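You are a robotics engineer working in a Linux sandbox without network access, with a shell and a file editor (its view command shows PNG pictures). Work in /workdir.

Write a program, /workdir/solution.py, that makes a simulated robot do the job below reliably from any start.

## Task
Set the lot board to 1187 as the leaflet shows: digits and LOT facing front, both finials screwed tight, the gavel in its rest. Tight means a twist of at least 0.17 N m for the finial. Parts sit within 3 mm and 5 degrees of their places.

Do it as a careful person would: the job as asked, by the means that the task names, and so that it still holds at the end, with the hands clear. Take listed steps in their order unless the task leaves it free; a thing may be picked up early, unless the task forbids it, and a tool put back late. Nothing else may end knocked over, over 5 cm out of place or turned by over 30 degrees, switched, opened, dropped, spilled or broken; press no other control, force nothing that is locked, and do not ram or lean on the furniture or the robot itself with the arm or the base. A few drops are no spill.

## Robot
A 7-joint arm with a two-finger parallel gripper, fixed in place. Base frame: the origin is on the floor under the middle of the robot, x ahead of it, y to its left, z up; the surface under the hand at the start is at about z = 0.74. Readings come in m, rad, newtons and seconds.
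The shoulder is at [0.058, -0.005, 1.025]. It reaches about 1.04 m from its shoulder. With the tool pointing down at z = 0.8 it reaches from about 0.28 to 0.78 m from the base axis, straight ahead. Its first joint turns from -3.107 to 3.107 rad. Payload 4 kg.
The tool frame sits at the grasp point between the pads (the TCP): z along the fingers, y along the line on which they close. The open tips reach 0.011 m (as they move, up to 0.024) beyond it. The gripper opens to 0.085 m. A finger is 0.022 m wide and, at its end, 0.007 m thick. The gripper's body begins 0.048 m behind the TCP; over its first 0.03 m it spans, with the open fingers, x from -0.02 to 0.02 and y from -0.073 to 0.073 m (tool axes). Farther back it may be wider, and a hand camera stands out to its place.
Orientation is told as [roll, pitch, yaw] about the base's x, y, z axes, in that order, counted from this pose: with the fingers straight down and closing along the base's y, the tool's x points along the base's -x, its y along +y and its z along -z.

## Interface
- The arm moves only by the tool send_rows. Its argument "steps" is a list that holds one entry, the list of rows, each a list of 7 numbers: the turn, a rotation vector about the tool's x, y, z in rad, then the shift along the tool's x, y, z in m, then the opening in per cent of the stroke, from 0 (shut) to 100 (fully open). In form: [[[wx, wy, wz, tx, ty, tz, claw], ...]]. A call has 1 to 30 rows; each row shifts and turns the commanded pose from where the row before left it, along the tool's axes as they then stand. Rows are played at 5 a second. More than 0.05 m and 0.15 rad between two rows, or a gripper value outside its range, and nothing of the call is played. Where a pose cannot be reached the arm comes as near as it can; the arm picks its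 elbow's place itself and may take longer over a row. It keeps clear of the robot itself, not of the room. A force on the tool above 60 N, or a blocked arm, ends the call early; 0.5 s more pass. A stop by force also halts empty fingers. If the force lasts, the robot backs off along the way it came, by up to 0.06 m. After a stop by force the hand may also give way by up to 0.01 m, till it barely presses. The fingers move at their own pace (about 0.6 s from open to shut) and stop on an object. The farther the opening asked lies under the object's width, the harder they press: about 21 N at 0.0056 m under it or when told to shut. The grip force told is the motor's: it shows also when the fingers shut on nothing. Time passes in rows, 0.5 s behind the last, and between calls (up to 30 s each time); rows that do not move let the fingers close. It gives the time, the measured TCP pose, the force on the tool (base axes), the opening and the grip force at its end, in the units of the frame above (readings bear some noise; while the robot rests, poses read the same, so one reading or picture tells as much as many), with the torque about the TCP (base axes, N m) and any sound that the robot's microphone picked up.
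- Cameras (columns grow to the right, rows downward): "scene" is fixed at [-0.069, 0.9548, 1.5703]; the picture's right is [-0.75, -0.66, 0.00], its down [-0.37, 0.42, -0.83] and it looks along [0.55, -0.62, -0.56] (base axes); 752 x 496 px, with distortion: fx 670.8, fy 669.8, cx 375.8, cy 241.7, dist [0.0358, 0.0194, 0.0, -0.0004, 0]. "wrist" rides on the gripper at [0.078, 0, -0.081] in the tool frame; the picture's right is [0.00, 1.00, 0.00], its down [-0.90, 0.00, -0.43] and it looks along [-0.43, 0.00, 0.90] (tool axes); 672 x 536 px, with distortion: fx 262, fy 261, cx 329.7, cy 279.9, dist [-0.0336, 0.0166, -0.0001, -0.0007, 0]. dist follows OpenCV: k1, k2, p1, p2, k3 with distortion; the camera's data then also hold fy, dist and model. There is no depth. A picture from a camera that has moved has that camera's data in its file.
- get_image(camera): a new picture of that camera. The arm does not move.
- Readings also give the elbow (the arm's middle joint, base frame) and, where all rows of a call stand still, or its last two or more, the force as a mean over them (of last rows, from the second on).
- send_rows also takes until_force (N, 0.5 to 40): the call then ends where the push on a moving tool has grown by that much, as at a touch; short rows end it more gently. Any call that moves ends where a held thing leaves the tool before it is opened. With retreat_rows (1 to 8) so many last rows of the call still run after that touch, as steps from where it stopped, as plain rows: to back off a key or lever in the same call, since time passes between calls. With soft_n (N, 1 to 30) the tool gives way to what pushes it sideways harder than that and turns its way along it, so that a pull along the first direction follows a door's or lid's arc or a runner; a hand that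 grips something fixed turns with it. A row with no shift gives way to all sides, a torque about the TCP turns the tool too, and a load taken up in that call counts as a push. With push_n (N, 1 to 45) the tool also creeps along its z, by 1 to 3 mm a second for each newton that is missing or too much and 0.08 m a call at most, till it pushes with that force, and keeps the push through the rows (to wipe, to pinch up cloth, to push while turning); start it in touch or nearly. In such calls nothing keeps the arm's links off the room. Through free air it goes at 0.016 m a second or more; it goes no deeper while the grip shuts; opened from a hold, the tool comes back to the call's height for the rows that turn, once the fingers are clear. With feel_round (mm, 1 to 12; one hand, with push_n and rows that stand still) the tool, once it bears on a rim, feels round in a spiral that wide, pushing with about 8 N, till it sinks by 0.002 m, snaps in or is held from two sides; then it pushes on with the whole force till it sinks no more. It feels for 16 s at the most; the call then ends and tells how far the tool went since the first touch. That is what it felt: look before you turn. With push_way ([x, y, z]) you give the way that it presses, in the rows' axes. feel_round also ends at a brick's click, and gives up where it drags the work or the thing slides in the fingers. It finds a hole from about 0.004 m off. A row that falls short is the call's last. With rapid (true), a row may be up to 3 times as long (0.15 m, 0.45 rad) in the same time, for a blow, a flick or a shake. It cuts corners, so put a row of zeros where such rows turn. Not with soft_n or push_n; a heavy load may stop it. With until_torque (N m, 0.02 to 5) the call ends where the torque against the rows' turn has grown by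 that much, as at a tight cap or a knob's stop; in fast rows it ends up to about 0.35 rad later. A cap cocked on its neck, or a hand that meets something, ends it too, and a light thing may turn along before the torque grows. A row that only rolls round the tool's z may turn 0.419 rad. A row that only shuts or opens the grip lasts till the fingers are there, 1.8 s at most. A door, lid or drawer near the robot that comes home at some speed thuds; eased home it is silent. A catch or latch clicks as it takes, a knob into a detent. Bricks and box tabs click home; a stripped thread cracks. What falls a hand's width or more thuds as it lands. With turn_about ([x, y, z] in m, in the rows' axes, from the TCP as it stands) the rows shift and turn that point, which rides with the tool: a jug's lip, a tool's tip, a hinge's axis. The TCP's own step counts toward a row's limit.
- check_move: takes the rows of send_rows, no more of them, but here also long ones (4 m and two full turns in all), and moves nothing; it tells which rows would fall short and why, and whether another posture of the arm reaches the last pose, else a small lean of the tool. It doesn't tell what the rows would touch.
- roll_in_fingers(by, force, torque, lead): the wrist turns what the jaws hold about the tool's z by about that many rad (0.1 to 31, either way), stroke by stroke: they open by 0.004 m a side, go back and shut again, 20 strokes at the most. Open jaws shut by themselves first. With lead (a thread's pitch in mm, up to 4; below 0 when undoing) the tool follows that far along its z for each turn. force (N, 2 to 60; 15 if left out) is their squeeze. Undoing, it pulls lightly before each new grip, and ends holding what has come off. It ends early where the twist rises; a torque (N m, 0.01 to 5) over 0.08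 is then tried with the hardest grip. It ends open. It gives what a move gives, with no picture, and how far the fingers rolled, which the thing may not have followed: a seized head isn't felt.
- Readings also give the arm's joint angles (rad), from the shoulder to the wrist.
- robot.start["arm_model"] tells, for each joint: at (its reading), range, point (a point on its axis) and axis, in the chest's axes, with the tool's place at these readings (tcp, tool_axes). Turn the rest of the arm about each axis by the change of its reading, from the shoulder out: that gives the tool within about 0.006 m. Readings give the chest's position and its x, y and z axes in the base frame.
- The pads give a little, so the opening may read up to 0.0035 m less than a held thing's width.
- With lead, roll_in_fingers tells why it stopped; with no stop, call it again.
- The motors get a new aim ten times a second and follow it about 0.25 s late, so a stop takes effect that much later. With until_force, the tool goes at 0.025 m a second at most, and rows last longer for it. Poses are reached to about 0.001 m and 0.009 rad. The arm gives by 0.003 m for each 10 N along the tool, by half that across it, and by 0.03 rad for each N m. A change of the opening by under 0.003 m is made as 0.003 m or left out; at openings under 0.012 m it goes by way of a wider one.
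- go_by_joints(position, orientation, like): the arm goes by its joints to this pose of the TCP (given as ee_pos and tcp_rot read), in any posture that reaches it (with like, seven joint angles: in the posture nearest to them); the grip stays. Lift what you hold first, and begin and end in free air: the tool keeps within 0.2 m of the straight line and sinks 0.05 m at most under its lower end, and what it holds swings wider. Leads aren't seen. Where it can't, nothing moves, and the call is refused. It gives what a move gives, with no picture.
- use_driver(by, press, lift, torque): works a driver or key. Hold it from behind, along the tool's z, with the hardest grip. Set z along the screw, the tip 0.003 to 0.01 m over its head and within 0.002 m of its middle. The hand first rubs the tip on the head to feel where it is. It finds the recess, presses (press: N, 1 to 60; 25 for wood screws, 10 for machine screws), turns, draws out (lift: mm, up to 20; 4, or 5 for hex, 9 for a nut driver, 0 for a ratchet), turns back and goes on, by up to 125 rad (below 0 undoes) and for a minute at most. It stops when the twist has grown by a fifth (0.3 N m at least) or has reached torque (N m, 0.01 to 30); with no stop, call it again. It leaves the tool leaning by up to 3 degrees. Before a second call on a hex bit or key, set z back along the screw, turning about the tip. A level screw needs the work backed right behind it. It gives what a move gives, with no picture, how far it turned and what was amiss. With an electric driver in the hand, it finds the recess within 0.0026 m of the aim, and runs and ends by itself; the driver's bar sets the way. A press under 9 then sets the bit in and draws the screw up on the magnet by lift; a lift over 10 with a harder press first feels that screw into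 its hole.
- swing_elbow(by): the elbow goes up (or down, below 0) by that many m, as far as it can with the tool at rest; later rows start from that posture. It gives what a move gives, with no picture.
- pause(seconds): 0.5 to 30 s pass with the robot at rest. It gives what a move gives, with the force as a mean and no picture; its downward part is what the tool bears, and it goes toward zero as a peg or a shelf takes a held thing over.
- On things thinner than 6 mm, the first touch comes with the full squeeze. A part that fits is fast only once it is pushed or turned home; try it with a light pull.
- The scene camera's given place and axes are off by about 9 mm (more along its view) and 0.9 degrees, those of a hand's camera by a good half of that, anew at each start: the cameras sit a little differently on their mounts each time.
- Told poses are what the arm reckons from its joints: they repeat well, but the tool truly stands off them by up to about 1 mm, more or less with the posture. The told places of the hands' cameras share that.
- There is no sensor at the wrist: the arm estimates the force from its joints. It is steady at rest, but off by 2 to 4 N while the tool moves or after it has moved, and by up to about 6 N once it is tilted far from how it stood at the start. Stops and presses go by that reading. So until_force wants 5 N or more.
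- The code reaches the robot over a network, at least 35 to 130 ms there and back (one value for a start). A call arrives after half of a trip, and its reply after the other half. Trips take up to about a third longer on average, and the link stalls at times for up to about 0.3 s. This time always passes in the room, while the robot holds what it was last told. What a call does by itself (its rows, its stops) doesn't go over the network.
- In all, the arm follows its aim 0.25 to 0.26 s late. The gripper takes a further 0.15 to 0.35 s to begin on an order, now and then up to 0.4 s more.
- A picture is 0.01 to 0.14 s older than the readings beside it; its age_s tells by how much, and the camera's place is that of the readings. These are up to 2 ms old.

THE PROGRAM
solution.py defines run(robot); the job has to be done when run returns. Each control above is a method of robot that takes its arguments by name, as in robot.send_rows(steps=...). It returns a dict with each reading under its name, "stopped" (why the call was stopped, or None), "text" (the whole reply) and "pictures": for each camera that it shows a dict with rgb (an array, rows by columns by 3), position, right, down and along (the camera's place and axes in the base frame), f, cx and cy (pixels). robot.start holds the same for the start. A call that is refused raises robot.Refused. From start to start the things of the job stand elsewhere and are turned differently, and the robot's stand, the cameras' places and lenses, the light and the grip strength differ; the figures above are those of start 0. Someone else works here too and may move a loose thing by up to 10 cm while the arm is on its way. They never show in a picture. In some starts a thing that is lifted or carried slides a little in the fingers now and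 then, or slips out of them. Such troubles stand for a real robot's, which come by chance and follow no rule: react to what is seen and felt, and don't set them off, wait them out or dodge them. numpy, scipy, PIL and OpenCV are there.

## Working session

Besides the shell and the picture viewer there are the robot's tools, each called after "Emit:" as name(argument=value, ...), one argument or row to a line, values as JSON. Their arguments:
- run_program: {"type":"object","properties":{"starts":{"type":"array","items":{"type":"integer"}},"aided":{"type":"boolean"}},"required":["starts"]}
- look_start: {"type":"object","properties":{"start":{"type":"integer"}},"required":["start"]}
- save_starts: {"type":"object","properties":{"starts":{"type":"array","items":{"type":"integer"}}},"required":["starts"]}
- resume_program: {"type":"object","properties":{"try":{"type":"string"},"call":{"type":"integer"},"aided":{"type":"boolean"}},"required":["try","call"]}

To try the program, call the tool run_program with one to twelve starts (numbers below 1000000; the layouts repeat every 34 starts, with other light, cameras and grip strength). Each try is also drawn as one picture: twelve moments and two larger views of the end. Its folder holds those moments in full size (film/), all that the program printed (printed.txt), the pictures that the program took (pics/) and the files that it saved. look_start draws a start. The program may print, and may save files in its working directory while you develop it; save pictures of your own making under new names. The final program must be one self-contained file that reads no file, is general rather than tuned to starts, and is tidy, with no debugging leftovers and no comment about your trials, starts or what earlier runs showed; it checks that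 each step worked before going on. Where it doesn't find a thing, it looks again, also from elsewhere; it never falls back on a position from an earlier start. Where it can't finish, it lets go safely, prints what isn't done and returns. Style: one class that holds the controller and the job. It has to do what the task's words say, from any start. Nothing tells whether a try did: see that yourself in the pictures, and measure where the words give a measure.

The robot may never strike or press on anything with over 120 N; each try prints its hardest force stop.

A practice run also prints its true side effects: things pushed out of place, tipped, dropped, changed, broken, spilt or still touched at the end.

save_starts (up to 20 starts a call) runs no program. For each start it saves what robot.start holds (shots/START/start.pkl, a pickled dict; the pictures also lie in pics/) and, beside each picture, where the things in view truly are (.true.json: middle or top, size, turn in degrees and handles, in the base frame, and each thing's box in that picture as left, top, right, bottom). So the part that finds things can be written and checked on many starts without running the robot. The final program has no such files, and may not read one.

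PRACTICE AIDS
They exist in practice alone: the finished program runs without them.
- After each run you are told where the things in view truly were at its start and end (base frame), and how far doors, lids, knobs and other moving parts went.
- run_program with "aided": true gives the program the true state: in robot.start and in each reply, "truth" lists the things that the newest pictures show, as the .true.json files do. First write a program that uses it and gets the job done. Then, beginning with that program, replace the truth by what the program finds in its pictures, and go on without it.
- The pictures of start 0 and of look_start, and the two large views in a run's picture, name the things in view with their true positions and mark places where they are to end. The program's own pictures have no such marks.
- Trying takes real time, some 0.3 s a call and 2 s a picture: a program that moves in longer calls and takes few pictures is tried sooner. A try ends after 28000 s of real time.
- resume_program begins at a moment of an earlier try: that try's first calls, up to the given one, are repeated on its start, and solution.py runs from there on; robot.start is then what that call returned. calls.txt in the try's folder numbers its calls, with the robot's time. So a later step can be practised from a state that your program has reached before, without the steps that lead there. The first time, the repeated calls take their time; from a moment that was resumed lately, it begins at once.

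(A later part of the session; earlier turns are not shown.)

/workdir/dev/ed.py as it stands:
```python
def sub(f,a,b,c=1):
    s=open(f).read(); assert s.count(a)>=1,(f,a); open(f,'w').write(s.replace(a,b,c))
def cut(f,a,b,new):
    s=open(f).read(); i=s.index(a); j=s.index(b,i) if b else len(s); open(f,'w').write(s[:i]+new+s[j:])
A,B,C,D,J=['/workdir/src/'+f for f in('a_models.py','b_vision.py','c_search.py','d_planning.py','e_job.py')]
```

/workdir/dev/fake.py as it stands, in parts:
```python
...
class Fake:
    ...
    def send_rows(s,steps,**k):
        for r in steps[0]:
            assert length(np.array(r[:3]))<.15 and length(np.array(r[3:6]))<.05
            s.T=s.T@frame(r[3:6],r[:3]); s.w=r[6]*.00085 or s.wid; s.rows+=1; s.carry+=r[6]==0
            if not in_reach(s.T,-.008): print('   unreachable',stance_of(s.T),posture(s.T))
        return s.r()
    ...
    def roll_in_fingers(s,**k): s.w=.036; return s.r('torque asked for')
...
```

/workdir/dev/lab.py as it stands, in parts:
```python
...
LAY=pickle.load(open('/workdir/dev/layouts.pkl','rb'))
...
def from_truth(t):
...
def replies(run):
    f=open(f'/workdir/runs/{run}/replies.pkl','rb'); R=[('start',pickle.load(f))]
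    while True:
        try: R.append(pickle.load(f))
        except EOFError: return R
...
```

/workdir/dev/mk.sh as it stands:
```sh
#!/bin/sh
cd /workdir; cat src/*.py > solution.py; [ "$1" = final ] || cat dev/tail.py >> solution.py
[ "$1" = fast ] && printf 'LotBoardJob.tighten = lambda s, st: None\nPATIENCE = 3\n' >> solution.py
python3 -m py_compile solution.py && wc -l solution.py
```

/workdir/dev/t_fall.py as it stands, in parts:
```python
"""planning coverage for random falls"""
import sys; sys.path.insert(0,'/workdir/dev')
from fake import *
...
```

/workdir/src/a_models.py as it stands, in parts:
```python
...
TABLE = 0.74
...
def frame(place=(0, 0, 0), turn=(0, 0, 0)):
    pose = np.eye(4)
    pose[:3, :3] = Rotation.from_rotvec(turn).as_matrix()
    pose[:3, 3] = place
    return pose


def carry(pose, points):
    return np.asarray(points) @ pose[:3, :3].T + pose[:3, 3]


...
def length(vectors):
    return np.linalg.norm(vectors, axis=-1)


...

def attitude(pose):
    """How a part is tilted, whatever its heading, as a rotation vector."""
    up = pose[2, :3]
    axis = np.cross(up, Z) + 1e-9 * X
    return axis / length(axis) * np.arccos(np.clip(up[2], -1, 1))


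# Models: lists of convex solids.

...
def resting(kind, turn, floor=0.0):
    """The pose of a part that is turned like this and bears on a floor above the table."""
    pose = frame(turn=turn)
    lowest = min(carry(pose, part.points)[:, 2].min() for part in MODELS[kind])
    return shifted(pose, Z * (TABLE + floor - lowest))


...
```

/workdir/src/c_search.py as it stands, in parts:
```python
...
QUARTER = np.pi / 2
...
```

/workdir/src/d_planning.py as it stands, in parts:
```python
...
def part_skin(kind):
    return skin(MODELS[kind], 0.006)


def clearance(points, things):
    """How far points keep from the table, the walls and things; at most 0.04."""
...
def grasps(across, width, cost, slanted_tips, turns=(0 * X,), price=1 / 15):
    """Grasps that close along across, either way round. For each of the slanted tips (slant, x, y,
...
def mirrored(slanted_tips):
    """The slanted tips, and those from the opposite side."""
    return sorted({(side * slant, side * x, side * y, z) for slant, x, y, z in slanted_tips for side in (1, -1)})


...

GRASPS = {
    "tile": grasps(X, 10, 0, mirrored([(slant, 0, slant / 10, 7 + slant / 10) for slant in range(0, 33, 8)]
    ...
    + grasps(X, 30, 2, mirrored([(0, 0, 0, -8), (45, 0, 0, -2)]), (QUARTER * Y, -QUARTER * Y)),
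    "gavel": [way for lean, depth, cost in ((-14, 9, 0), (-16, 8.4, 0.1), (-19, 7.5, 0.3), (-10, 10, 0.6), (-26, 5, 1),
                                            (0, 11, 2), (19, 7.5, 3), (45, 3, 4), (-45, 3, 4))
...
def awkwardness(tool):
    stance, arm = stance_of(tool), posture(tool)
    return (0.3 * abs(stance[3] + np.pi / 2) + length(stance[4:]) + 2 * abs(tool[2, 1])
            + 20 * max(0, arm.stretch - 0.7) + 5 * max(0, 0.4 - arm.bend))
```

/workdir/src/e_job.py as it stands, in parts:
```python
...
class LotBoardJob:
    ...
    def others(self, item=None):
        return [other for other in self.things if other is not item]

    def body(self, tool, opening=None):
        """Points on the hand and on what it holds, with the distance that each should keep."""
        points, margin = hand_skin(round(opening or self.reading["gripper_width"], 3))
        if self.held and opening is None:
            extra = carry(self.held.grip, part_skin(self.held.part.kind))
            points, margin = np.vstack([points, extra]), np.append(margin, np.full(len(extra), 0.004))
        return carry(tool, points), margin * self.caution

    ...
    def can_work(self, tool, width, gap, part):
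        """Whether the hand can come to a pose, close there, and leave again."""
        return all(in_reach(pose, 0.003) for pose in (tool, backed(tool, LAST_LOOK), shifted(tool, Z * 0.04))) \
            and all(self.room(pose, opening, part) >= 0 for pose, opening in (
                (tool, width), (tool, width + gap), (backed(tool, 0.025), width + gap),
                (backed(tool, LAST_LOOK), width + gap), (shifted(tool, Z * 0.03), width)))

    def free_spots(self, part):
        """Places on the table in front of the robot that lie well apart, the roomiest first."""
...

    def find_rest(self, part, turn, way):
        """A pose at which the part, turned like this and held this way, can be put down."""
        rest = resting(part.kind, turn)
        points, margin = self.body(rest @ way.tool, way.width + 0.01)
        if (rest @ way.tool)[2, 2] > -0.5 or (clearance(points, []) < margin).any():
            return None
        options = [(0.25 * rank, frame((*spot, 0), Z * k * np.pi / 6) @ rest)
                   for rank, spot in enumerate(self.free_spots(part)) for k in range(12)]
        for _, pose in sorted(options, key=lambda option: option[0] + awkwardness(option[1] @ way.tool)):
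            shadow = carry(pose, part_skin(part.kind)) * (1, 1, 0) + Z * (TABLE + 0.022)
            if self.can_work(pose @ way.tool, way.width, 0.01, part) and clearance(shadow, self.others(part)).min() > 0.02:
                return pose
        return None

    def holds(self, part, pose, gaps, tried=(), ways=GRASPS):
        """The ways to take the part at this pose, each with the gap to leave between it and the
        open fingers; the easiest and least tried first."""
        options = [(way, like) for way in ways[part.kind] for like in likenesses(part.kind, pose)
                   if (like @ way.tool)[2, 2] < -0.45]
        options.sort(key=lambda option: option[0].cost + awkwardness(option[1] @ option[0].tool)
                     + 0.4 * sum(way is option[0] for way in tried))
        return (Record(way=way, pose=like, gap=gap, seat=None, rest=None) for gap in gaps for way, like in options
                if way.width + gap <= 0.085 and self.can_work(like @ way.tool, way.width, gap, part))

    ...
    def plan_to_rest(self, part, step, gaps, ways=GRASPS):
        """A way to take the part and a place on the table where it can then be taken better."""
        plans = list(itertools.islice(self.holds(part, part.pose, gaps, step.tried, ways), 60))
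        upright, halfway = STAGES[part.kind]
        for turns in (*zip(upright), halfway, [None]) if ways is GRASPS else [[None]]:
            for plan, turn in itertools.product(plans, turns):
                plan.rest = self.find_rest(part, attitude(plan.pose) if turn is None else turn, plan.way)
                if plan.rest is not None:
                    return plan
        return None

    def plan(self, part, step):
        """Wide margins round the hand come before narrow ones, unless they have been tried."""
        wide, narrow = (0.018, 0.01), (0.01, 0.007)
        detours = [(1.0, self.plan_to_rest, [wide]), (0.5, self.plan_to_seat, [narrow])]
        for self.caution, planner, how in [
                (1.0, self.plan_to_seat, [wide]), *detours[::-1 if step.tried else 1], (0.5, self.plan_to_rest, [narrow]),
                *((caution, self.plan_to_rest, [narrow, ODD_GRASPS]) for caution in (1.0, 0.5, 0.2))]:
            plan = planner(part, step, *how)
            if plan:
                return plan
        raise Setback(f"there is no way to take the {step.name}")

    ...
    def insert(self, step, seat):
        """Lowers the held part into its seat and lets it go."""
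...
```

```bash
cd /workdir; cat > /tmp/e.py <<'E'
import sys; sys.path.insert(0,'/workdir/dev')
from ed import *
cut(A,'def attitude(pose)','# Models: lists','''def attitude(pose, squared=False):
    """How a part is tilted, whatever its heading, as a rotation vector. Squared, it is the nearest
    tilt at which one of its axes is upright."""
    up = pose[2, :3]
    if squared:
        up = np.sign(up) * np.eye(3)[abs(up).argmax()]
    axis = np.cross(up, Z) + 1e-9 * X
    return axis / length(axis) * np.arccos(np.clip(up[2], -1, 1))


''')
cut(D,'GRASPS = {','    "gavel": [way','''UPSIDE_DOWN = 8
GRASPS = {
    "tile": [way for turn, cost in ((0 * X, 0), (np.pi * Y, UPSIDE_DOWN)) for way in
             grasps(X, 10, cost, mirrored([(slant, 0, slant / 10, 7 + slant / 10) for slant in range(0, 33, 8)]
                                          + [(45, 0, 0, 10), (60, 0, 0, 10), (90, 0, 0, 0)]), [turn])
             + grasps(Y, 46, cost + 3, mirrored([(0, 0, 0, 14), (45, 4.5, 0, 14), (60, 2.5, 0, 14), (90, -3, 0, 0)]), [turn])],
    "rail": [way for y, z, cost in ((30, -8, 0), (55, -8, 1), (30, 2, 1.2), (55, 2, 2.2))
             for way in grasps(X, 26, cost, mirrored([(slant, 0, y, z) for slant in range(-24, 25, 12)]))]
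    + [way for width, quarters, cost in ((26, 0, 2), (30, 1, 5), (30, -1, 5), (26, 2, UPSIDE_DOWN))
       for way in grasps(X, width, cost, mirrored([(0, 0, 0, -8), (45, 0, 0, -3)]), [quarters * QUARTER * Y])],
''')
cut(J,'    def find_rest','    def holds','''    def find_rest(self, part, turn, way):
        """A pose at which the part, turned like this and held this way, can be put down and is
        easily taken again."""
        def is_free(pose):
            shadow = carry(pose, part_skin(part.kind)) * (1, 1, 0) + Z * (TABLE + 0.022)
            return self.can_work(pose @ way.tool, way.width, 0.01, part) and clearance(shadow, self.others(part)).min() > 0.02

        def outlook(pose):
            return next((plan.way.cost for plan in self.holds(part, pose, [0.018])), 20)

        rest = resting(part.kind, turn)
        points, margin = self.body(rest @ way.tool, way.width + 0.01)
        if (rest @ way.tool)[2, 2] > -0.5 or (clearance(points, []) < margin).any():
            return None
        options = [Record(pose=pose, cost=0.25 * rank + awkwardness(pose @ way.tool))
                   for rank, spot in enumerate(self.free_spots(part))
                   for pose in (frame((*spot, 0), Z * k * np.pi / 6) @ rest for k in range(12))]
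        free = (option for option in sorted(options, key=lambda option: option.cost) if is_free(option.pose))
        best = min(itertools.islice(free, 25), key=lambda option: option.cost + outlook(option.pose), default=None)
        return best and best.pose

''')
cut(J,'        for turns in (*zip(upright), halfway, [None]) if ways','    def plan(self','''        tries = [(plan, turn) for turns in (*zip(upright), halfway) for plan in plans for turn in turns]
        tries += [(plan, attitude(plan.pose, squared)) for squared in (True, False) for plan in plans]
        for plan, turn in tries:
            plan.rest = self.find_rest(part, turn, plan.way)
            if plan.rest is not None:
                return plan
        return None

''')
E
python3 /tmp/e.py; (timeout 550 python3 dev/t_fall.py 0 45 0,1,2,3 > /tmp/f1.txt &  timeout 550 python3 dev/t_fall.py 100 45 4,5,6,7 > /tmp/f2.txt; wait); cat /tmp/f1.txt /tmp/f2.txt
```

```text
ok  0 28 2 tile [693. 254. 775.] rel [163. 204.] tilt 67 ODD w70 c1.0 23>29 R89 | w10 c1.0 44>45 R0 | w10 c1.0 0>0 4s
ok  1 16 2 tile [627.  52. 805.] rel [ 47. -48.] tilt 82 w46 c1.0 38>0 R89 | w46 c1.0 44>45 R0 | w10 c1.0 0>0 3s
ok  2 28 1 tile [661.  98. 793.] rel [131.  48.] tilt 89 w10 c1.0 0>0 R89 | w10 c1.0 44>45 R0 | w10 c1.0 0>0 3s
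ok  3 27 0 tile [471. 219. 745.] rel [-109.  169.] tilt 89 w46 c1.0 0>0 R89 | w46 c1.0 44>45 R0 | w10 c1.0 0>0 3s
ok  4 24 3 tile [571. 197. 839.] rel [ 41. 147.] tilt 91 w46 c1.0 44>44 R89 | w46 c1.0 44>45 R0 | w10 c1.0 0>0 3s
ok  5 22 3 tile [617. 211. 769.] rel [-13.  11.] tilt 90 w46 c0.5 45>45 R0 | w10 c1.0 0>0 2s
ok  6 15 2 tile [528. 249. 770.] rel [ -2. 199.] tilt 141 w46 c1.0 6>45 R180 | w46 c1.0 44>45 R89 | w46 c1.0 44>45 R0 | w10 c1.0 0>0 5s
ok  7 32 2 tile [563. 182. 813.] rel [ 33. -18.] tilt 103 w10 c0.5 18>0 R89 | w10 c1.0 44>45 R0 | w10 c1.0 0>0 3s
ok  8 24 1 tile [529.  72. 769.] rel [-1. 22.] tilt 89 ODD w46 c1.0 0>0 R89 | w46 c1.0 44>45 R0 | w10 c1.0 0>0 5s
ok  10 26 3 tile [452. 307. 764.] rel [-78. 257.] tilt 69 w46 c0.5 28>45 R0 | w10 c1.0 0>0 1s
ok  11 4 0 tile [611. 237. 769.] rel [-19. 137.] tilt 89 w46 c0.5 30>30 R89 | w46 c1.0 30>59 R0 | w10 c1.0 0>0 3s
ok  12 20 1 tile [596. 211. 838.] rel [66. 61.] tilt 145 w10 c1.0 3>58 R89 | w10 c1.0 44>45 R0 | w10 c1.0 0>0 2s
ok  13 30 3 tile [625.  30. 839.] rel [ 45. -20.] tilt 89 w46 c0.5 30>59 R0 | w10 c1.0 0>0 1s
ok  15 31 2 tile [649. 108. 813.] rel [19.  8.] tilt 55 ODD w10 c1.0 9>30 R89 | w10 c1.0 44>45 R0 | w10 c1.0 0>0 4s
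ok  16 18 2 tile [669. 333. 758.] rel [ 39. 233.] tilt 67 w46 c0.5 22>45 R0 | w10 c1.0 0>0 1s
ok  18 30 1 tile [649. 100. 774.] rel [69. 50.] tilt 33 w46 c1.0 12>45 R0 | w10 c1.0 0>0 1s
ok  19 20 1 tile [583. 174. 787.] rel [53. 24.] tilt 89 ODD w10 c1.0 0>0 R89 | w10 c0.5 58>31 2s
ok  20 30 1 tile [676. 198. 757.] rel [ 96. 148.] tilt 109 ODD w46 c1.0 4>15 R89 | w46 c1.0 29>59 R0 | w10 c1.0 0>0 2s
ok  21 10 3 tile [485. 200. 762.] rel [-95. 100.] tilt 103 w46 c1.0 14>0 R89 | w46 c1.0 29>59 R0 | w10 c1.0 0>0 2s
ok  22 26 1 tile [618. 192. 759.] rel [ 88. 142.] tilt 66 ODD w46 c1.0 8>14 R89 | w46 c1.0 44>45 R0 | w10 c1.0 0>0 3s
ok  23 1 2 tile [660.  54. 761.] rel [80.  4.] tilt 101 ODD w70 c1.0 16>15 R89 | w46 c1.0 29>59 R0 | w10 c1.0 0>0 2s
ok  24 13 1 tile [604. 206. 761.] rel [ 24. 156.] tilt 78 ODD w46 c1.0 31>59 R0 | w10 c1.0 0>0 2s
ok  25 17 0 tile [426. 216. 749.] rel [-154.  166.] tilt 93 w46 c1.0 4>0 R89 | w46 c1.0 44>45 R0 | w10 c1.0 0>0 2s
ok  26 29 1 tile [605. 282. 757.] rel [ 75. 232.] tilt 89 ODD w70 c1.0 11>44 R89 | w10 c1.0 29>59 R0 | w10 c1.0 0>0 2s
ok  27 0 2 tile [675. 349. 767.] rel [ 95. 199.] tilt 80 w46 c1.0 9>0 R89 | w46 c1.0 44>45 R0 | w10 c1.0 0>0 2s
ok  28 22 3 tile [636. 152. 783.] rel [  6. -48.] tilt 89 ODD w70 c0.5 2>44 R89 | w10 c1.0 44>45 R0 | w10 c1.0 0>0 3s
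ok  29 31 0 tile [570. 228. 769.] rel [-60. 128.] tilt 89 ODD w46 c1.0 0>0 R89 | w46 c1.0 29>59 R0 | w10 c1.0 0>0 3s
ok  30 3 0 tile [448. 293. 766.] rel [-82. 193.] tilt 128 w46 c1.0 38>0 R89 | w46 c1.0 44>45 R0 | w10 c1.0 0>0 2s
ok  31 18 3 tile [500. 384. 759.] rel [-130.  284.] tilt 110 w46 c0.5 20>0 R89 | w46 c1.0 29>59 R0 | w10 c1.0 0>0 2s
ok  32 29 0 tile [485. 186. 769.] rel [-45. 136.] tilt 89 w46 c0.5 0>0 R89 | w46 c1.0 29>59 R0 | w10 c1.0 0>0 2s
ok  33 29 1 tile [588. 167. 833.] rel [ 58. 117.] tilt 156 ODD w10 c1.0 23>45 R89 | w10 c1.0 44>45 R0 | w10 c1.0 0>0 3s
ok  34 2 0 tile [632. 166. 745.] rel [102. 116.] tilt 89 ODD w70 c0.5 15>15 R89 | w46 c1.0 29>59 R0 | w10 c1.0 0>0 4s
ok  35 3 1 tile [644. 257. 745.] rel [114. 157.] tilt 89 ODD w46 c1.0 0>0 R89 | w46 c1.0 44>45 R0 | w10 c1.0 0>0 3s
ok  36 13 0 tile [551. 250. 763.] rel [-29. 200.] tilt 89 w10 c1.0 30>30 R89 | w10 c1.0 44>45 R0 | w10 c1.0 0>0 2s
ok  38 8 1 tile [616. 238. 755.] rel [ 86. 188.] tilt 89 ODD w70 c1.0 13>15 R89 | w46 c1.0 44>45 R0 | w10 c1.0 0>0 4s
ok  39 33 2 tile [615. 194. 778.] rel [85. 94.] tilt 71 ODD w10 c1.0 31>14 R89 | w10 c1.0 44>45 R0 | w10 c1.0 0>0 4s
ok  40 19 2 tile [653. 111. 836.] rel [ 23. 111.] tilt 106 w46 c0.5 24>0 R89 | w46 c1.0 29>59 R0 | w10 c1.0 0>0 2s
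ok  41 22 3 tile [619. 231. 787.] rel [-11.  31.] tilt 89 w10 c1.0 0>0 R89 | w10 c1.0 44>45 R0 | w10 c1.0 0>0 2s
ok  42 3 3 tile [497. 290. 745.] rel [-33. 190.] tilt 89 w46 c0.5 0>0 R89 | w46 c1.0 29>59 R0 | w10 c1.0 0>0 2s
ok  43 17 2 tile [560. 357. 763.] rel [-20. 307.] tilt 89 w10 c1.0 30>30 R89 | w10 c1.0 44>45 R0 | w10 c1.0 0>0 2s
ok  44 22 0 tile [539. 456. 750.] rel [-91. 256.] tilt 90 ODD w70 c0.5 3>15 R89 | w46 c1.0 29>59 R0 | w10 c1.0 0>0 2s
ok  100 26 7 gavel [498.  24. 783.] rel [-32. -26.] tilt 2 ODD w66 c0.5 31>26 R3 | w11 c1.0 14>13 4s
ok  101 10 7 gavel [567.  28. 800.] rel [-13. -72.] tilt 13 ODD w11 c1.0 15>23 R3 | w11 c1.0 14>13 3s
ok  102 15 4 rail [595. -91. 825.] rel [  65. -141.] tilt 127 ODD w30 c1.0 38>45 R89 | w26 c1.0 22>0 4s
ok  103 18 5 finial [664. -68. 752.] rel [  34. -168.] tilt 89 w23 c1.0 14>55 R22 | w23 c1.0 0>0 3s
ok  104 23 7 gavel [454.  88. 777.] rel [-76. -12.] tilt 13 ODD w66 c1.0 16>11 R3 | w11 c1.0 14>13 3s
BAD 105 9 6 finial [729. -76. 752.] rel [  99. -126.] tilt 90 FAIL 4s
ok  106 18 7 gavel [ 459. -120.  758.] rel [-171. -220.] tilt 4 w11 c1.0 14>13 0s
ok  107 3 6 finial [614. -52. 752.] rel [  84. -152.] tilt 90 w23 c1.0 35>43 R11 | w23 c1.0 0>0 4s
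BAD 108 0 7 gavel [586.  81. 870.] rel [  6. -69.] tilt 55 ODD w13 c1.0 19>59 R89 | w11 c1.0 43>44 R89 | w11 c1.0 44>44 R89 | w11 c1.0 44>44 R89 | w11 c1.0 44>44 R89 7s
ok  109 18 6 finial [691. -88. 752.] rel [  61. -188.] tilt 90 w23 c1.0 14>55 R22 | w23 c1.0 0>0 3s
ok  110 20 7 gavel [552.  83. 888.] rel [ 22. -67.] tilt 39 ODD w66 c1.0 39>3 R3 | w11 c1.0 14>13 2s
BAD 111 16 4 rail [ 635. -162.  753.] rel [  55. -262.] tilt 89 w30 c1.0 0>0 R89 | w30 c1.0 0>0 R89 | w30 c1.0 0>0 R89 | w30 c1.0 0>0 R89 | w30 c1.0 0>0 R89 11s
ok  112 6 4 rail [561.  49. 845.] rel [ 31. -51.] tilt 155 w26 c1.0 20>45 R89 | w26 c1.0 44>45 R0 | w26 c1.0 0>0 5s
ok  113 9 4 rail [ 673. -250.  763.] rel [  43. -300.] tilt 97 w30 c1.0 7>0 R89 | w30 c1.0 44>45 R89 | w26 c1.0 44>45 R0 | w26 c1.0 0>0 6s
ok  115 21 6 finial [684. -65. 876.] rel [  54. -115.] tilt 106 ODD w32 c1.0 17>14 R89 | w23 c1.0 35>43 R11 | w23 c1.0 0>0 7s
ok  116 8 4 rail [585. -14. 842.] rel [ 55. -64.] tilt 41 w26 c1.0 31>45 R0 | w26 c1.0 0>0 2s
ok  117 4 7 gavel [461.  -6. 758.] rel [-169. -106.] tilt 3 w11 c1.0 14>13 0s
ok  118 13 7 gavel [554.  58. 782.] rel [-26.   8.] tilt 4 ODD w11 c0.5 23>23 R3 | w11 c1.0 14>13 3s
ok  121 9 6 finial [ 729. -234.  752.] rel [  99. -284.] tilt 90 w23 c1.0 35>43 R11 | w23 c1.0 0>0 2s
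ok  122 29 7 gavel [420. -54. 758.] rel [-110. -104.] tilt 3 w11 c1.0 3>3 R3 | w11 c1.0 14>13 1s
ok  123 0 6 finial [704. -94. 752.] rel [ 124. -244.] tilt 89 w23 c1.0 24>53 R11 | w23 c1.0 0>0 2s
ok  124 29 7 gavel [446.  42. 770.] rel [-84.  -8.] tilt 30 ODD w11 c0.5 7>23 R3 | w11 c1.0 14>13 2s
ok  125 15 7 gavel [452. -26. 774.] rel [-78. -76.] tilt 29 w11 c0.5 12>19 R3 | w11 c1.0 14>13 1s
ok  126 10 4 rail [609. 115. 845.] rel [29. 15.] tilt 157 w26 c0.5 23>45 R89 | w26 c1.0 44>45 R0 | w26 c1.0 0>0 5s
ok  127 17 4 rail [ 628. -230.  755.] rel [  48. -280.] tilt 179 w26 c1.0 0>0 R180 | w26 c1.0 45>45 R89 | w26 c1.0 44>45 R0 | w26 c1.0 0>0 6s
ok  128 24 6 finial [ 608. -128.  752.] rel [  78. -178.] tilt 90 w23 c1.0 11>12 R89 | w23 c1.0 34>43 R11 | w23 c1.0 0>0 7s
ok  129 18 5 finial [636. -37. 776.] rel [   6. -137.] tilt 90 w23 c1.0 27>53 R11 | w23 c1.0 0>0 2s
ok  130 24 5 finial [ 497. -156.  753.] rel [ -33. -206.] tilt 111 w23 c1.0 12>12 R89 | w23 c1.0 34>43 R11 | w23 c1.0 0>0 7s
ok  131 15 6 finial [ 579. -139.  752.] rel [  49. -189.] tilt 90 w23 c1.0 35>43 R11 | w23 c1.0 0>0 4s
ok  132 29 4 rail [572.  10. 847.] rel [ 42. -40.] tilt 89 w30 c1.0 45>44 R89 | w26 c1.0 44>45 R0 | w26 c1.0 0>0 4s
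ok  133 17 7 gavel [442.  -9. 758.] rel [-138.  -59.] tilt 3 w11 c1.0 14>13 0s
ok  134 26 7 gavel [479. -36. 780.] rel [-51. -86.] tilt 10 ODD w66 c1.0 10>3 R3 | w11 c1.0 14>13 2s
ok  135 16 6 finial [ 716. -185.  752.] rel [ 136. -285.] tilt 90 w23 c1.0 0>58 R31 | w23 c1.0 0>0 2s
BAD 136 33 4 rail [ 614. -155.  764.] rel [  84. -255.] tilt 170 ODD w26 c1.0 9>0 R179 | w26 c1.0 0>0 R179 | w26 c1.0 0>0 R179 | w26 c1.0 0>0 R180 | w26 c1.0 0>0 R180 13s
ok  137 16 7 gavel [475. -21. 758.] rel [-105. -121.] tilt 3 w11 c1.0 3>3 R3 | w11 c1.0 14>13 1s
ok  138 21 6 finial [ 647. -116.  752.] rel [  17. -166.] tilt 90 w23 c0.5 23>24 R89 | w23 c1.0 34>43 R11 | w23 c1.0 0>0 10s
ok  139 15 5 finial [600.  16. 774.] rel [ 70. -34.] tilt 101 ODD w32 c0.5 26>14 R89 | w23 c1.0 35>43 R11 | w23 c1.0 0>0 14s
ok  140 21 6 finial [667. -18. 877.] rel [ 37. -68.] tilt 90 w23 c1.0 36>43 R11 | w23 c1.0 0>0 4s
ok  141 13 6 finial [619. -90. 874.] rel [  39. -140.] tilt 64 w23 c1.0 30>58 R31 | w23 c1.0 0>0 2s
ok  142 0 4 rail [729. -15. 755.] rel [ 149. -165.] tilt 0 w26 c1.0 0>0 1s
ok  143 31 5 finial [675. 232. 877.] rel [ 45. 132.] tilt 87 w23 c1.0 32>43 R11 | w23 c1.0 0>0 3s
ok  144 10 7 gavel [544. -57. 770.] rel [ -36. -157.] tilt 12 ODD w66 c1.0 12>3 R3 | w11 c1.0 14>13 4s
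```

```bash
cd /workdir; dev/mk.sh; python3 - <<'E'
import sys; sys.path.insert(0,'/workdir/dev')
from lab import *
for s in range(34):
    print(s,[(t['name'],t['centre'],t['size']) for t in LAY[s] if from_truth(t) is None])
E
grep -h -A1 roll_in runs/015_start2/log.txt | cut -c1-420; tail -5 runs/015_start2/calls.txt; grep -n roll_in runs/015_start2/calls.txt
```

```text
1550 solution.py
0 []
1 []
2 []
3 []
4 []
5 [('thumb nut', [0.525, 0.602, 0.746], [0.018, 0.018, 0.012]), ('safety valve', [0.525, 0.662, 0.752], [0.018, 0.018, 0.025]), ('steam dome', [0.602, 0.615, 0.761], [0.026, 0.026, 0.027])]
6 []
7 []
8 []
9 []
10 []
11 [('thumb nut', [0.475, 0.652, 0.746], [0.018, 0.018, 0.012])]
12 []
13 []
14 []
15 []
16 []
17 []
18 []
19 []
20 []
21 []
22 []
23 []
24 []
25 []
26 []
27 []
28 []
29 []
30 []
31 []
32 []
33 []
   #170 roll_in_fingers fingers rolled: 17.279 | strokes: 6 [1.1, 1.6, 0.4] [-0.28, 0.24, -0.28] 0.0353
   #171 roll_in_fingers fingers rolled: 15.708 | strokes: 6 [-0.7, 1.0, 2.1] [-0.13, 0.0, -0.25] 0.0353
   #172 roll_in_fingers fingers rolled: 5.201 | strokes: 5 | stopped: the twist at the wrist rose to the torque asked for [-0.9, 1.5, 0.7] [-0.22, -0.06, -0.24] 0.0356
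      fit #176 refit_board board 0.96 [528.8  50.8 739.9   0.    0.    0. ] d [-0.6  0.2 -0.  -0.   0.   0. ] ERR [-1.2  0.8 -0.1] yaw -90.0 tilt 0
--
   #201 roll_in_fingers fingers rolled: 17.802 | strokes: 6 [-1.3, 1.1, 2.0] [-0.11, -0.22, -0.06] 0.0353
   #202 roll_in_fingers fingers rolled: 15.708 | strokes: 6 [-0.6, 2.5, 0.3] [-0.36, 0.03, -0.13] 0.0353
   #203 roll_in_fingers fingers rolled: 5.62 | strokes: 6 | stopped: the twist at the wrist rose to the torque asked for [0.1, 1.9, 1.7] [-0.33, 0.2, -0.21] 0.0356
      fit #207 refit_board board 0.89 [529.7  50.8 740.3   0.    0.    0.1] d [ 0.1  0.3 -0.   0.  -0.  -0. ] ERR [-0.3  0.8  0.3] yaw -90.0 tilt 0
231 755.3 s get_image
232 757.1 s send_rows
233 757.2 s get_image
234 759.0 s send_rows
235 761.9 s go_by_joints
170:170 372.9 s roll_in_fingers
171:171 443.9 s roll_in_fingers
172:172 490.4 s roll_in_fingers
201:201 595.9 s roll_in_fingers
202:202 666.9 s roll_in_fingers
203:203 716.1 s roll_in_fingers
```

Emit:
resume_program(
  try="015_start12",
  call=86,
  aided=true,
)

```text
start 12: the program ran to its end; ended at 1157 s after 360 calls; force stops 0; side effects: none; picture: runs/016_start12/film.png
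truly, at the start (base frame, m): number one tile middle [0.457, 0.415, 0.783], turned -68.0 degrees; number one tile middle [0.572, 0.402, 0.783], turned -96.0 degrees; number eight tile middle [0.586, 0.525, 0.783], turned -96.0 degrees; number seven tile middle [0.434, 0.472, 0.783], turned -68.0 degrees; header rail middle [0.597, -0.184, 0.755], turned -93.0 degrees; gavel middle [0.481, -0.144, 0.753], turned -64.0 degrees; finial middle [0.654, -0.048, 0.752], turned -169.0 degrees; finial middle [0.719, -0.152, 0.752], turned -62.0 degrees; number four tile middle [0.479, 0.357, 0.783], turned -68.0 degrees; tile holder middle [0.457, 0.415, 0.751], turned -68.0 degrees; number three tile middle [0.579, 0.463, 0.783], turned -96.0 degrees; lot board middle [0.53, 0.15, 0.808], turned -90.0 degrees; tile holder middle [0.579, 0.463, 0.751], turned -96.0 degrees
truly, at the end (base frame, m): number one tile middle [0.57, 0.176, 0.799], turned -90.0 degrees; number one tile middle [0.569, 0.228, 0.799], turned -90.0 degrees; number eight tile middle [0.569, 0.124, 0.799], turned -90.0 degrees; number seven tile middle [0.57, 0.073, 0.799], turned -90.0 degrees; header rail middle [0.57, 0.151, 0.85], turned -90.0 degrees; gavel middle [0.502, 0.144, 0.781], turned -90.0 degrees; finial middle [0.57, 0.272, 0.881], turned -142.0 degrees; finial middle [0.57, 0.028, 0.881], turned -111.0 degrees; lot board middle [0.53, 0.15, 0.808], turned -90.0 degrees; number four tile middle [0.48, 0.357, 0.783], turned -69.0 degrees; leaflet middle [0.806, 0.128, 0.873], turned -88.0 degrees
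Done: tile 1 of 1187.
Putting it down by touch: the tile can't be made out in the fingers.
Done: tile 2 of 1187.
Setback: the part slipped out of the fingers.
Done: tile 3 of 1187.
Done: tile 4 of 1187.
Done: header rail.
Done: left finial.
Done: right finial.
Done: gavel.
```

```bash
cd /workdir; grep -v "      move" runs/016_start12/log.txt | sed -n 1,90p | cut -c1-210; python3 - <<'E'
import sys; sys.path.insert(0,'/workdir/dev')
from lab import *
R=replies('015_start2'); print(R[172][1]['text']); print({k:v for k,v in R[172][1].items() if k not in('text','truth')})
E
```

```text
   #2 go_by_joints  [-0.1, 1.5, 0.6] [-0.26, -0.14, -0.04] 0.0848
   #23 swing_elbow out of reach, approached as far as the arm can: row 1 [-0.3, 1.6, -0.3] [-0.22, -0.19, -0.1] 0.0848
calibrated 14 [  2.6   0.8 -11.5  -0.    0.1  -0.2] [530.5 149.9 740.   -0.   -0.   -0. ]
  stock #31 board None 0.0 [530.5 149.9 740.   -0.   -0.   -0. ]
  stock #31 leaflet None 0.0 [713.2 122.  740.   -0.   -0.    1.4]
  stock #31 tile 1 0.9 [570.  228.  799.    0.    0.    0.3]
  stock #31 tile None 0.17 [511.9 399.  745.  -77.5  63.6  77.5]
  stock #31 tile 8 0.7 [585.7 524.9 783.    0.    0.   -7.2]
  stock #31 tile 7 0.6 [434.2 472.7 783.   -0.    0.   22.8]
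  stock #31 tile 4 0.75 [480.2 356.8 783.   -0.   -0.   21.7]
  stock #31 tile 3 0.7 [579.  463.5 783.    0.   -0.   -4.5]
  stock #31 rail None 0.54 [ 597.1 -185.3  755.     0.     0.    -3.1]
  stock #31 gavel None 0.0 [441.4 -63.7 757.6   3.1   0.7  26.3]
  stock #31 finial None 0.0 [ 724.  -160.4  751.9   27.8 -111.7 -111.7]
  stock #31 finial None 0.0 [645.5 -49.6 751.9  64.1  76.7  76.7]
   #32 swing_elbow out of reach, approached as far as the arm can: row 1 [-0.2, 1.8, -0.1] [-0.31, -0.13, -0.02] 0.0848
      fit #36 study tile 0.79 [570.1 227.9 799.    0.    0.    0.1] d [ 0.1 -0.1 -0.   0.  -0.  -0.2] ERR [ 1.1 -0.1 -0. ] yaw -90.0 tilt 0
      fit #36 study tile 0.79 [570.7 227.9 798.6  -0.1  -0.7  -0.1] d [ 0.6 -0.  -0.4 -0.1 -0.7 -0.2] ERR [ 1.7 -0.1 -0.4] yaw -90.0 tilt 0
  studied #36 tile 1 0.94 [570.1 227.9 799.    0.    0.    0.1]
DONE #36 tile 1 of 1187 t 259.8 real 272
      fit #44 study tile 0.43 [511.3 399.  745.  -75.9  64.7  75.9] d [-0.   0.7  0.2  2.2 -0.  -0. ] ERR [ 1.3 -0.  -5. ] yaw -170.0 tilt 92
      fit #44 study tile 0.87 [511.2 398.6 750.5 -74.5  73.1  82.7] d [-5.5  0.1 -0.4 -1.4  2.1  9.5] ERR [ 1.2 -0.4  0.5] yaw -170.0 tilt 92
  studied #44 tile None 0.13 [511.2 398.6 750.5 -74.5  73.1  82.7]
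  plan tile 2 of 1187 grasp [-16. -10.  -0.] [ 0.97 -0.26  0.  ] gap 0.01 at [ 0.52  0.4   0.76 -2.95 -0.02 -0.1 ] to rest [ 0.38 -0.27  0.76 -5.24 -0.23  0.13]
      fit #47 pick tile 0.95 [510.2 397.6 750.5 -74.2  73.2  82.5] d [ 0.2  1.2 -0.8  0.4 -0.1  0. ] ERR [ 0.2 -1.4  0.5] yaw -170.0 tilt 92
      fit #47 pick tile 0.87 [511.1 398.4 750.5 -74.4  73.1  82.7] d [ 0.   0.1 -0.2  0.1 -0.   0. ] ERR [ 1.1 -0.6  0.5] yaw -170.0 tilt 92
  picked #51 0.07 36.1
      grip #55 0.31 [ 381.9 -259.9  775.6   23.5   87.4  -23.5] d [ 4.2  1.2 -0.1  0.   0.   0. ] ERR [ 1.9  0.1 -1.4] yaw 60.0 tilt 90
   #60 swing_elbow out of reach, approached as far as the arm can: row 1 [-1.0, 0.2, 0.1] [-0.16, -0.15, 0.02] 0.0828
   #64 swing_elbow out of reach, approached as far as the arm can: row 1 [-1.3, 1.5, 1.9] [-0.22, -0.25, -0.02] 0.0828
      fit #66 study tile 0.92 [ 380.5 -260.5  745.    23.7   87.7  -23.7] d [ 0.  -0.2  0.7  0.3  0.  -0. ] ERR [ 1.5 -0.5 -0. ] yaw 60.0 tilt 90
      fit #66 study tile 0.92 [ 380.3 -260.3  744.6   23.5   87.4  -23.9] d [ 0.4  0.  -0.3 -0.  -0.3 -0.2] ERR [ 1.3 -0.3 -0.4] yaw 60.0 tilt 90
  studied #66 tile None 0.04 [ 380.5 -260.5  745.    23.7   87.7  -23.7]
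  plan tile 2 of 1187 grasp [-21.   0.  25.] [ 0.87  0.   -0.5 ] gap 0.018 at [ 0.4  -0.27  0.77 -3.67  0.26  0.45] to rest [ 0.4  -0.25  0.8  -5.76 -0.52  0.91]
      fit #70 pick tile 0.73 [ 380.8 -260.9  745.    23.6   87.7  -23.6] d [-0.  -0.2  0.4 -0.1 -0.   0. ] ERR [ 1.8 -0.9 -0. ] yaw 60.0 tilt 90
      fit #70 pick tile 0.87 [ 380.6 -260.6  745.    23.7   87.7  -23.7] d [ 0.  -0.1  0.1 -0.  -0.  -0. ] ERR [ 1.6 -0.6 -0. ] yaw 60.0 tilt 90
  picked #74 0.046 35.3
SETBACK #78 in measure_grip the tile can't be made out in the fingers
   #80 send_rows stopped in row 9: the force on the tool changed by as much as was asked; the commanded pose now lies on the row's line, as far along as the tool got [1.2, 4.1, 3.0] [-0.46, -0.24, 0.41] 0.046
   #83 swing_elbow out of reach, approached as far as the arm can: row 1 [-1.1, 3.8, -1.4] [-0.76, -0.05, 0.39] 0.0576
   #87 swing_elbow out of reach, approached as far as the arm can: row 1 [0.1, 0.8, -0.7] [-0.24, -0.03, -0.07] 0.0576
      fit #89 study tile 0.66 [ 380.7 -260.   775.    -0.     0.  -149.8] d [-0.6  0.3 -0.  -0.  -0.   0.2] ERR [ 0.7  0.  -0. ] yaw -60.0 tilt 0
      fit #89 study tile 0.66 [ 380.5 -260.3  775.1   -0.6   -0.6 -149.6] d [ 0.3  0.2  0.1  0.3 -0.6  0.1] ERR [ 0.5 -0.3  0.1] yaw -60.0 tilt 0
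  studied #89 tile None 0.1 [ 380.7 -260.   775.    -0.     0.  -149.8]
  plan tile 2 of 1187 grasp [ 0.  0. 31.] [ 0.  0. -1.] gap 0.018 at [ 0.38 -0.26  0.81 -1.04  0.    0.  ] to rest [ 0.38 -0.26  0.81 -1.57  0.   -0.  ]
      fit #92 pick tile 0.61 [ 380.7 -259.5  775.    -0.     0.  -149.8] d [-0.3 -0.4 -0.  -0.  -0.  -0. ] ERR [ 0.7  0.5 -0. ] yaw -60.0 tilt 0
      fit #92 pick tile 0.67 [ 380.7 -259.9  775.    -0.     0.  -150. ] d [-0.1 -0.   0.  -0.  -0.  -0.2] ERR [ 0.7  0.1 -0. ] yaw -60.0 tilt 0
  picked #96 0.01 35.7
      grip #100 0.38 [ 380.2 -260.2  809.1   -0.1    1.   178.8] d [-0.2  0.4 -0.1  0.7  0.1 -1.2] ERR [-0.8 -0.2  0.1] yaw -90.0 tilt 0
      fit #108 study tile 0.70 [ 382.3 -258.5  775.    -0.    -0.  -179.3] d [-2.3 -1.5 -0.   0.  -0.   0.7] ERR [ 0.3 -0.5 -0. ] yaw -89.0 tilt 0
      fit #108 study tile 0.70 [ 382.8 -258.5  774.6    1.4   -0.2 -179.3] d [-0.5  0.  -0.4  0.1  0.9 -0.1] ERR [ 0.8 -0.5 -0.4] yaw -89.0 tilt 0
  studied #108 tile 1 0.94 [ 382.3 -258.5  775.    -0.     0.     0.7]
  plan tile 2 of 1187 grasp [ 0.  0. 31.] [ 0.  0. -1.] gap 0.018 at [ 0.38 -0.26  0.81 -1.56 -0.    0.  ] to seat [ 0.57  0.18  0.83 -1.57 -0.   -0.  ]
      fit #111 pick tile 0.68 [ 381.6 -259.1  775.    -0.     0.     0.1] d [-0.6 -0.6  0.   0.  -0.  -0.6] ERR [-0.4 -1.1 -0. ] yaw -89.0 tilt 0
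      fit #111 pick tile 0.69 [ 381.9 -258.5  775.    -0.     0.     0.8] d [-0.3 -0.  -0.  -0.  -0.   0.1] ERR [-0.1 -0.5 -0. ] yaw -89.0 tilt 0
  picked #115 0.01 35.5
      grip #119 0.46 [571.1 176.6 865.    0.1  -0.2   0.2] d [ 0.3  0.   0.1 -0.1  0.  -0.1] ERR [ 0.1 -0.4  0. ] yaw -90.0 tilt 0
      fit #119 refit_board board 0.76 [530.5 150.1 740.5  -0.   -0.   -0. ] d [ 0.   0.2  0.5 -0.   0.  -0. ] ERR [0.5 0.1 0.5] yaw -90.0 tilt 0
      fit #125 refit_board board 0.73 [530.6 150.2 740.3  -0.   -0.   -0.1] d [ 0.1  0.2 -0.1 -0.   0.  -0. ] ERR [0.6 0.2 0.3] yaw -90.0 tilt 0
      fit #125 inspect tile 0.95 [570.6 176.3 799.3  -0.2   0.   -0.2] d [ 0.   0.1 -0.1 -0.2  0.  -0.1] ERR [0.6 0.3 0.3] yaw -90.0 tilt 0
DONE #125 tile 2 of 1187 t 419.7 real 439
      fit #131 study tile 0.63 [586.  524.6 783.    0.    0.   -6.4] d [ 0.4 -0.2 -0.   0.   0.   0.8] ERR [ 0.  -0.4 -0. ] yaw -96.0 tilt 0
      fit #131 study tile 0.62 [586.1 524.7 782.8   0.1   0.1  -6.4] d [ 0.   0.1 -0.2  0.1  0.1  0. ] ERR [ 0.1 -0.3 -0.2] yaw -96.0 tilt 0
  studied #131 tile 8 0.95 [586.  524.6 783.    0.    0.   -6.4]
  plan tile 3 of 1187 grasp [ 0. -3. 32.] [ 0.    0.14 -0.99] gap 0.018 at [ 0.59  0.52  0.81 -1.68  0.14 -0.02] to seat [ 0.57  0.12  0.83 -1.57  0.14 -0.  ]
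      fit #134 pick tile 0.85 [586.  524.6 783.    0.    0.   -6.5] d [-0.1 -0.1 -0.   0.  -0.  -0.1] ERR [-0.  -0.4 -0. ] yaw -96.0 tilt 0
      fit #134 pick tile 0.72 [586.  524.6 783.    0.    0.   -6.4] d [-0. -0.  0.  0. -0. -0.] ERR [ 0.  -0.4 -0. ] yaw -96.0 tilt 0
   #138 send_rows stopped in row 9: the held thing left the tool; the commanded pose is now the measured one [0.8, 1.1, -0.2] [-0.19, 0.05, -0.09] 0.0
SETBACK #138 in move the part slipped out of the fingers
  stock #157 board None 0.0 [530.1 150.4 740.3  -0.   -0.    0. ]
  stock #157 leaflet None 0.0 [713.2 122.  740.   -0.   -0.    1.4]
  stock #157 tile 7 0.6 [434.2 472.7 783.   -0.    0.   22.8]
  stock #157 tile 4 0.75 [480.2 356.8 783.   -0.   -0.   21.7]
  stock #157 tile 3 0.7 [579.  463.5 783.    0.   -0.   -4.5]
  stock #157 rail None 0.54 [ 597.1 -185.3  755.     0.     0.    -3.1]
  stock #157 gavel None 0.0 [441.4 -63.7 757.6   3.1   0.7  26.3]
  stock #157 finial None 0.0 [ 724.  -160.4  751.9   27.8 -111.7 -111.7]
  stock #157 finial None 0.0 [645.5 -49.6 751.9  64.1  76.7  76.7]
  stock #157 tile 8 0.68 [586.2 524.1 783.    0.   -0.   -9.2]
      fit #161 study tile 0.62 [586.  524.3 783.   -0.   -0.   -8.7] d [-0.2  0.1  0.  -0.  -0.   0.4] ERR [-0.   0.3 -0. ] yaw -99.0 tilt 0
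      fit #161 study tile 0.62 [586.  524.3 783.    0.   -0.1  -8.7] d [ 0.   0.   0.   0.  -0.1  0. ] ERR [0.  0.3 0. ] yaw -99.0 tilt 0
  studied #161 tile 8 0.96 [586.  524.3 783.   -0.   -0.   -8.7]
  plan tile 3 of 1187 grasp [ 0. -3. 32.] [ 0.    0.14 -0.99] gap 0.018 at [ 0.59  0.52  0.81 -1.72  0.14 -0.02] to seat [ 0.57  0.12  0.83 -1.57  0.14  0.  ]
   #163 swing_elbow out of reach, approached as far as the arm can: row 1 [-0.2, 0.3, 0.4] [-0.08, -0.12, -0.01] 0.0276
      fit #165 pick tile 0.83 [586. 524. 783.  -0.  -0.  -9.] d [ 0.1 -0.3  0.   0.   0.  -0.3] ERR [ 0. -0. -0.] yaw -99.0 tilt 0
      fit #165 pick tile 0.71 [586.  524.3 783.   -0.   -0.   -8.8] d [ 0.   0.  -0.  -0.   0.  -0.1] ERR [ 0.   0.3 -0. ] yaw -99.0 tilt 0
  picked #169 0.01 35.9
      grip #173 0.50 [571.3 125.7 858.1  -0.3   0.   -0.3] d [ 0.3 -0.1 -5.8 -0.   0.1 -0.1] ERR [ 0.3 -0.3  0.1] yaw -90.0 tilt 0
      fit #173 refit_board board 0.65 [530.4 149.9 740.5  -0.   -0.   -0. ] d [ 0.4 -0.5  0.2 -0.   0.  -0. ] ERR [ 0.4 -0.1  0.5] yaw -90.0 tilt 0
      fit #179 refit_board board 0.69 [530.4 149.8 740.5  -0.   -0.   -0. ] d [ 0.  -0.1  0.  -0.   0.  -0. ] ERR [ 0.4 -0.2  0.5] yaw -90.0 tilt 0
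time: 490.4
ee_pos: [0.5696, 0.1723, 0.8934]
tcp_rot: [-0.002, -0.009, 1.695]
ft_force: [-0.9, 1.5, 0.7]
mean force: [-0.95, 1.54, 0.68]
moment: [-0.22, -0.06, -0.24]
gripper_width: 0.0356
finger_force: 0.1
joint angles: [0.524, 0.682, 0.354, 1.414, -0.258, 1.087, -1.567]
elbow: [0.2941, 0.1279, 1.3501]
chest position: [0.0001, 0.0001, 1.0248]
chest axes: [[1.0, 0.0, 0.0], [0.0, 1.0, 0.0], [0.0, 0.0, 1.0]]
fingers rolled: 5.201
strokes: 5
stopped: the twist at the wrist rose to the torque asked for
{'stopped': 'the twist at the wrist rose to the torque asked for', 'time': 490.4, 'ee_pos': [0.5696, 0.1723, 0.8934], 'tcp_rot': [-0.002, -0.009, 1.695], 'ft_force': [-0.9, 1.5, 0.7], 'mean force': [-0.95, 1.54, 0.68], 'moment': [-0.22, -0.06, -0.24], 'gripper_width': 0.0356, 'finger_force': 0.1, 'joint angles': [0.524, 0.682, 0.354, 1.414, -0.258, 1.087, -1.567], 'elbow': [0.2941, 0.1279, 1.3501], 'chest position': [0.0001, 0.0001, 1.0248], 'chest axes': [[1.0, 0.0, 0.0], [0.0, 1.0, 0.0], [0.0, 0.0, 1.0]], 'fingers rolled': 5.201, 'strokes': 5, 'pictures': {}}
```

```bash
cd /workdir; cat > solution.py <<'E'
import numpy as np
def run(robot):
    r=robot.pause(seconds=1); print('open',r['moment'])
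    r=robot.send_rows(steps=[[[0]*7]*4]); print('shut',r['moment'],r['gripper_width'],r['finger_force'])
    for k in range(14):
        r=robot.send_rows(steps=[[[0,0,-0.012,0,0,0,0],[0]*7,[0]*7]]); print(k,r['moment'][2],r['tcp_rot'][2],r['stopped'])
    for k in range(4):
        r=robot.send_rows(steps=[[[0,0,-0.1,0,0,0,0],[0]*7,[0]*7]]); print(k,r['moment'][2],r['tcp_rot'][2],r['stopped'])
    r=robot.send_rows(steps=[[[0]*6+[50]]*4]); print('open',r['moment'])
E
```

```text
(no output)
```

Emit:
resume_program(
  try="015_start2",
  call=172,
)

```text
start 2: the program ran to its end; ended at 516 s after 21 calls; force stops 0; side effects: none; picture: runs/017_start2/film.png
truly, at the start (base frame, m): number one tile middle [0.45, 0.31, 0.783], turned -71.0 degrees; number one tile middle [0.676, 0.246, 0.783], turned -104.0 degrees; number eight tile middle [0.706, 0.366, 0.783], turned -104.0 degrees; number seven tile middle [0.43, 0.368, 0.783], turned -71.0 degrees; header rail middle [0.705, -0.203, 0.755], turned 97.0 degrees; gavel middle [0.418, -0.26, 0.753], turned -106.0 degrees; finial middle [0.591, -0.159, 0.756], turned -101.0 degrees; finial middle [0.563, -0.203, 0.756], turned -76.0 degrees; number four tile middle [0.471, 0.251, 0.783], turned -71.0 degrees; lot board middle [0.53, 0.05, 0.808], turned -90.0 degrees; tile holder middle [0.45, 0.31, 0.751], turned -71.0 degrees; number three tile middle [0.691, 0.306, 0.783], turned -104.0 degrees; tile holder middle [0.691, 0.306, 0.751], turned -104.0 degrees
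truly, at the end (base frame, m): number one tile middle [0.57, 0.128, 0.799], turned -90.0 degrees; number one tile middle [0.57, 0.076, 0.799], turned -90.0 degrees; number eight tile middle [0.57, 0.025, 0.799], turned -90.0 degrees; number seven tile middle [0.57, -0.027, 0.799], turned -89.0 degrees; header rail middle [0.569, 0.051, 0.85], turned -90.0 degrees; gavel middle [0.418, -0.26, 0.753], turned -106.0 degrees; finial middle [0.591, -0.159, 0.756], turned -101.0 degrees; finial middle [0.57, 0.172, 0.881], turned -71.0 degrees; number four tile middle [0.471, 0.251, 0.783], turned -71.0 degrees; lot board middle [0.53, 0.05, 0.808], turned -90.0 degrees; number three tile middle [0.691, 0.306, 0.783], turned -104.0 degrees; tile holder middle [0.691, 0.306, 0.751], turned -104.0 degrees; tile holder middle [0.45, 0.309, 0.751], turned -71.0 degrees; leaflet middle [0.867, 0.034, 0.873], turned -92.0 degrees
open [-0.24, -0.06, -0.24]
shut [-0.22, -0.16, -0.23] 0.0232 27.5
0 -0.3 1.709 None
1 -0.29 1.719 None
2 -0.35 1.73 None
3 -0.29 1.743 None
4 -0.32 1.756 None
5 -0.41 1.761 None
6 -0.39 1.775 None
7 -0.43 1.786 None
8 -0.4 1.799 None
9 -0.39 1.812 None
10 -0.34 1.824 None
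11 -0.36 1.836 None
12 -0.34 1.848 None
13 -0.34 1.86 None
0 -0.28 1.964 None
1 -0.26 2.068 None
2 -0.28 2.166 None
3 -0.29 2.264 None
open [0.05, 0.02, -0.28]
```

```bash
cd /workdir; cat > solution.py <<'E'
import numpy as np
def run(robot):
    known = ('time', 'ee_pos', 'ft_force', 'gripper_width', 'finger_force', 'joint', 'elbow', 'chest', 'truth', 'mean f', 'taken', 'pictures')
    for t in (0.25,0.3,0.36,0.43,0.5,0.6,0.7,0.85,1.0):
        r=robot.roll_in_fingers(by=3,lead=1.0,torque=t)
        print(t,' | '.join(l for l in r['text'].split('\n') if not l.startswith(known)))
        if 'crack' in r['text']: break
E
```

```text
(no output)
```

Emit:
resume_program(
  try="015_start2",
  call=172,
)

```text
start 2: the program ran to its end; ended at 723 s after 9 calls; force stops 0; side effects: none; picture: runs/018_start2/film.png
truly, at the start (base frame, m): number one tile middle [0.45, 0.31, 0.783], turned -71.0 degrees; number one tile middle [0.676, 0.246, 0.783], turned -104.0 degrees; number eight tile middle [0.706, 0.366, 0.783], turned -104.0 degrees; number seven tile middle [0.43, 0.368, 0.783], turned -71.0 degrees; header rail middle [0.705, -0.203, 0.755], turned 97.0 degrees; gavel middle [0.418, -0.26, 0.753], turned -106.0 degrees; finial middle [0.591, -0.159, 0.756], turned -101.0 degrees; finial middle [0.563, -0.203, 0.756], turned -76.0 degrees; number four tile middle [0.471, 0.251, 0.783], turned -71.0 degrees; lot board middle [0.53, 0.05, 0.808], turned -90.0 degrees; tile holder middle [0.45, 0.31, 0.751], turned -71.0 degrees; number three tile middle [0.691, 0.306, 0.783], turned -104.0 degrees; tile holder middle [0.691, 0.306, 0.751], turned -104.0 degrees
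truly, at the end (base frame, m): number one tile middle [0.57, 0.128, 0.799], turned -90.0 degrees; number one tile middle [0.57, 0.076, 0.799], turned -90.0 degrees; number eight tile middle [0.57, 0.025, 0.799], turned -90.0 degrees; number seven tile middle [0.57, -0.027, 0.799], turned -89.0 degrees; header rail middle [0.569, 0.051, 0.85], turned -90.0 degrees; gavel middle [0.418, -0.26, 0.753], turned -106.0 degrees; finial middle [0.591, -0.159, 0.756], turned -101.0 degrees; finial middle [0.57, 0.173, 0.881], turned -103.0 degrees; number four tile middle [0.471, 0.251, 0.783], turned -71.0 degrees; lot board middle [0.53, 0.051, 0.808], turned -90.0 degrees; number three tile middle [0.691, 0.306, 0.783], turned -104.0 degrees; tile holder middle [0.691, 0.306, 0.751], turned -104.0 degrees; tile holder middle [0.45, 0.309, 0.751], turned -71.0 degrees; leaflet middle [0.867, 0.034, 0.873], turned -92.0 degrees
0.25 tcp_rot: [-0.002, -0.009, 1.382] | moment: [0.1, -0.04, -0.27] | fingers rolled: 3.002 | strokes: 6
0.3 tcp_rot: [0.002, -0.014, 0.468] | moment: [-0.21, -0.18, -0.2] | fingers rolled: 3.002 | strokes: 3
0.36 tcp_rot: [-0.003, -0.025, 0.612] | moment: [-0.14, -0.16, -0.17] | fingers rolled: 3.002 | strokes: 3
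0.43 tcp_rot: [0.0, -0.019, 0.755] | moment: [-0.02, -0.03, -0.16] | fingers rolled: 3.002 | strokes: 3
0.5 tcp_rot: [-0.009, -0.024, 0.901] | moment: [-0.24, 0.11, -0.18] | fingers rolled: 3.002 | strokes: 3
0.6 tcp_rot: [-0.019, -0.028, 1.051] | moment: [0.06, 0.15, -0.11] | fingers rolled: 3.002 | strokes: 3
0.7 tcp_rot: [0.01, -0.033, 0.143] | moment: [0.04, -0.02, -0.12] | fingers rolled: 3.002 | strokes: 2
0.85 tcp_rot: [0.003, -0.035, 0.281] | moment: [-0.07, 0.04, -0.12] | fingers rolled: 3.002 | strokes: 3
1.0 tcp_rot: [-0.002, -0.035, 0.426] | moment: [-0.12, -0.06, -0.22] | fingers rolled: 3.002 | strokes: 3
```

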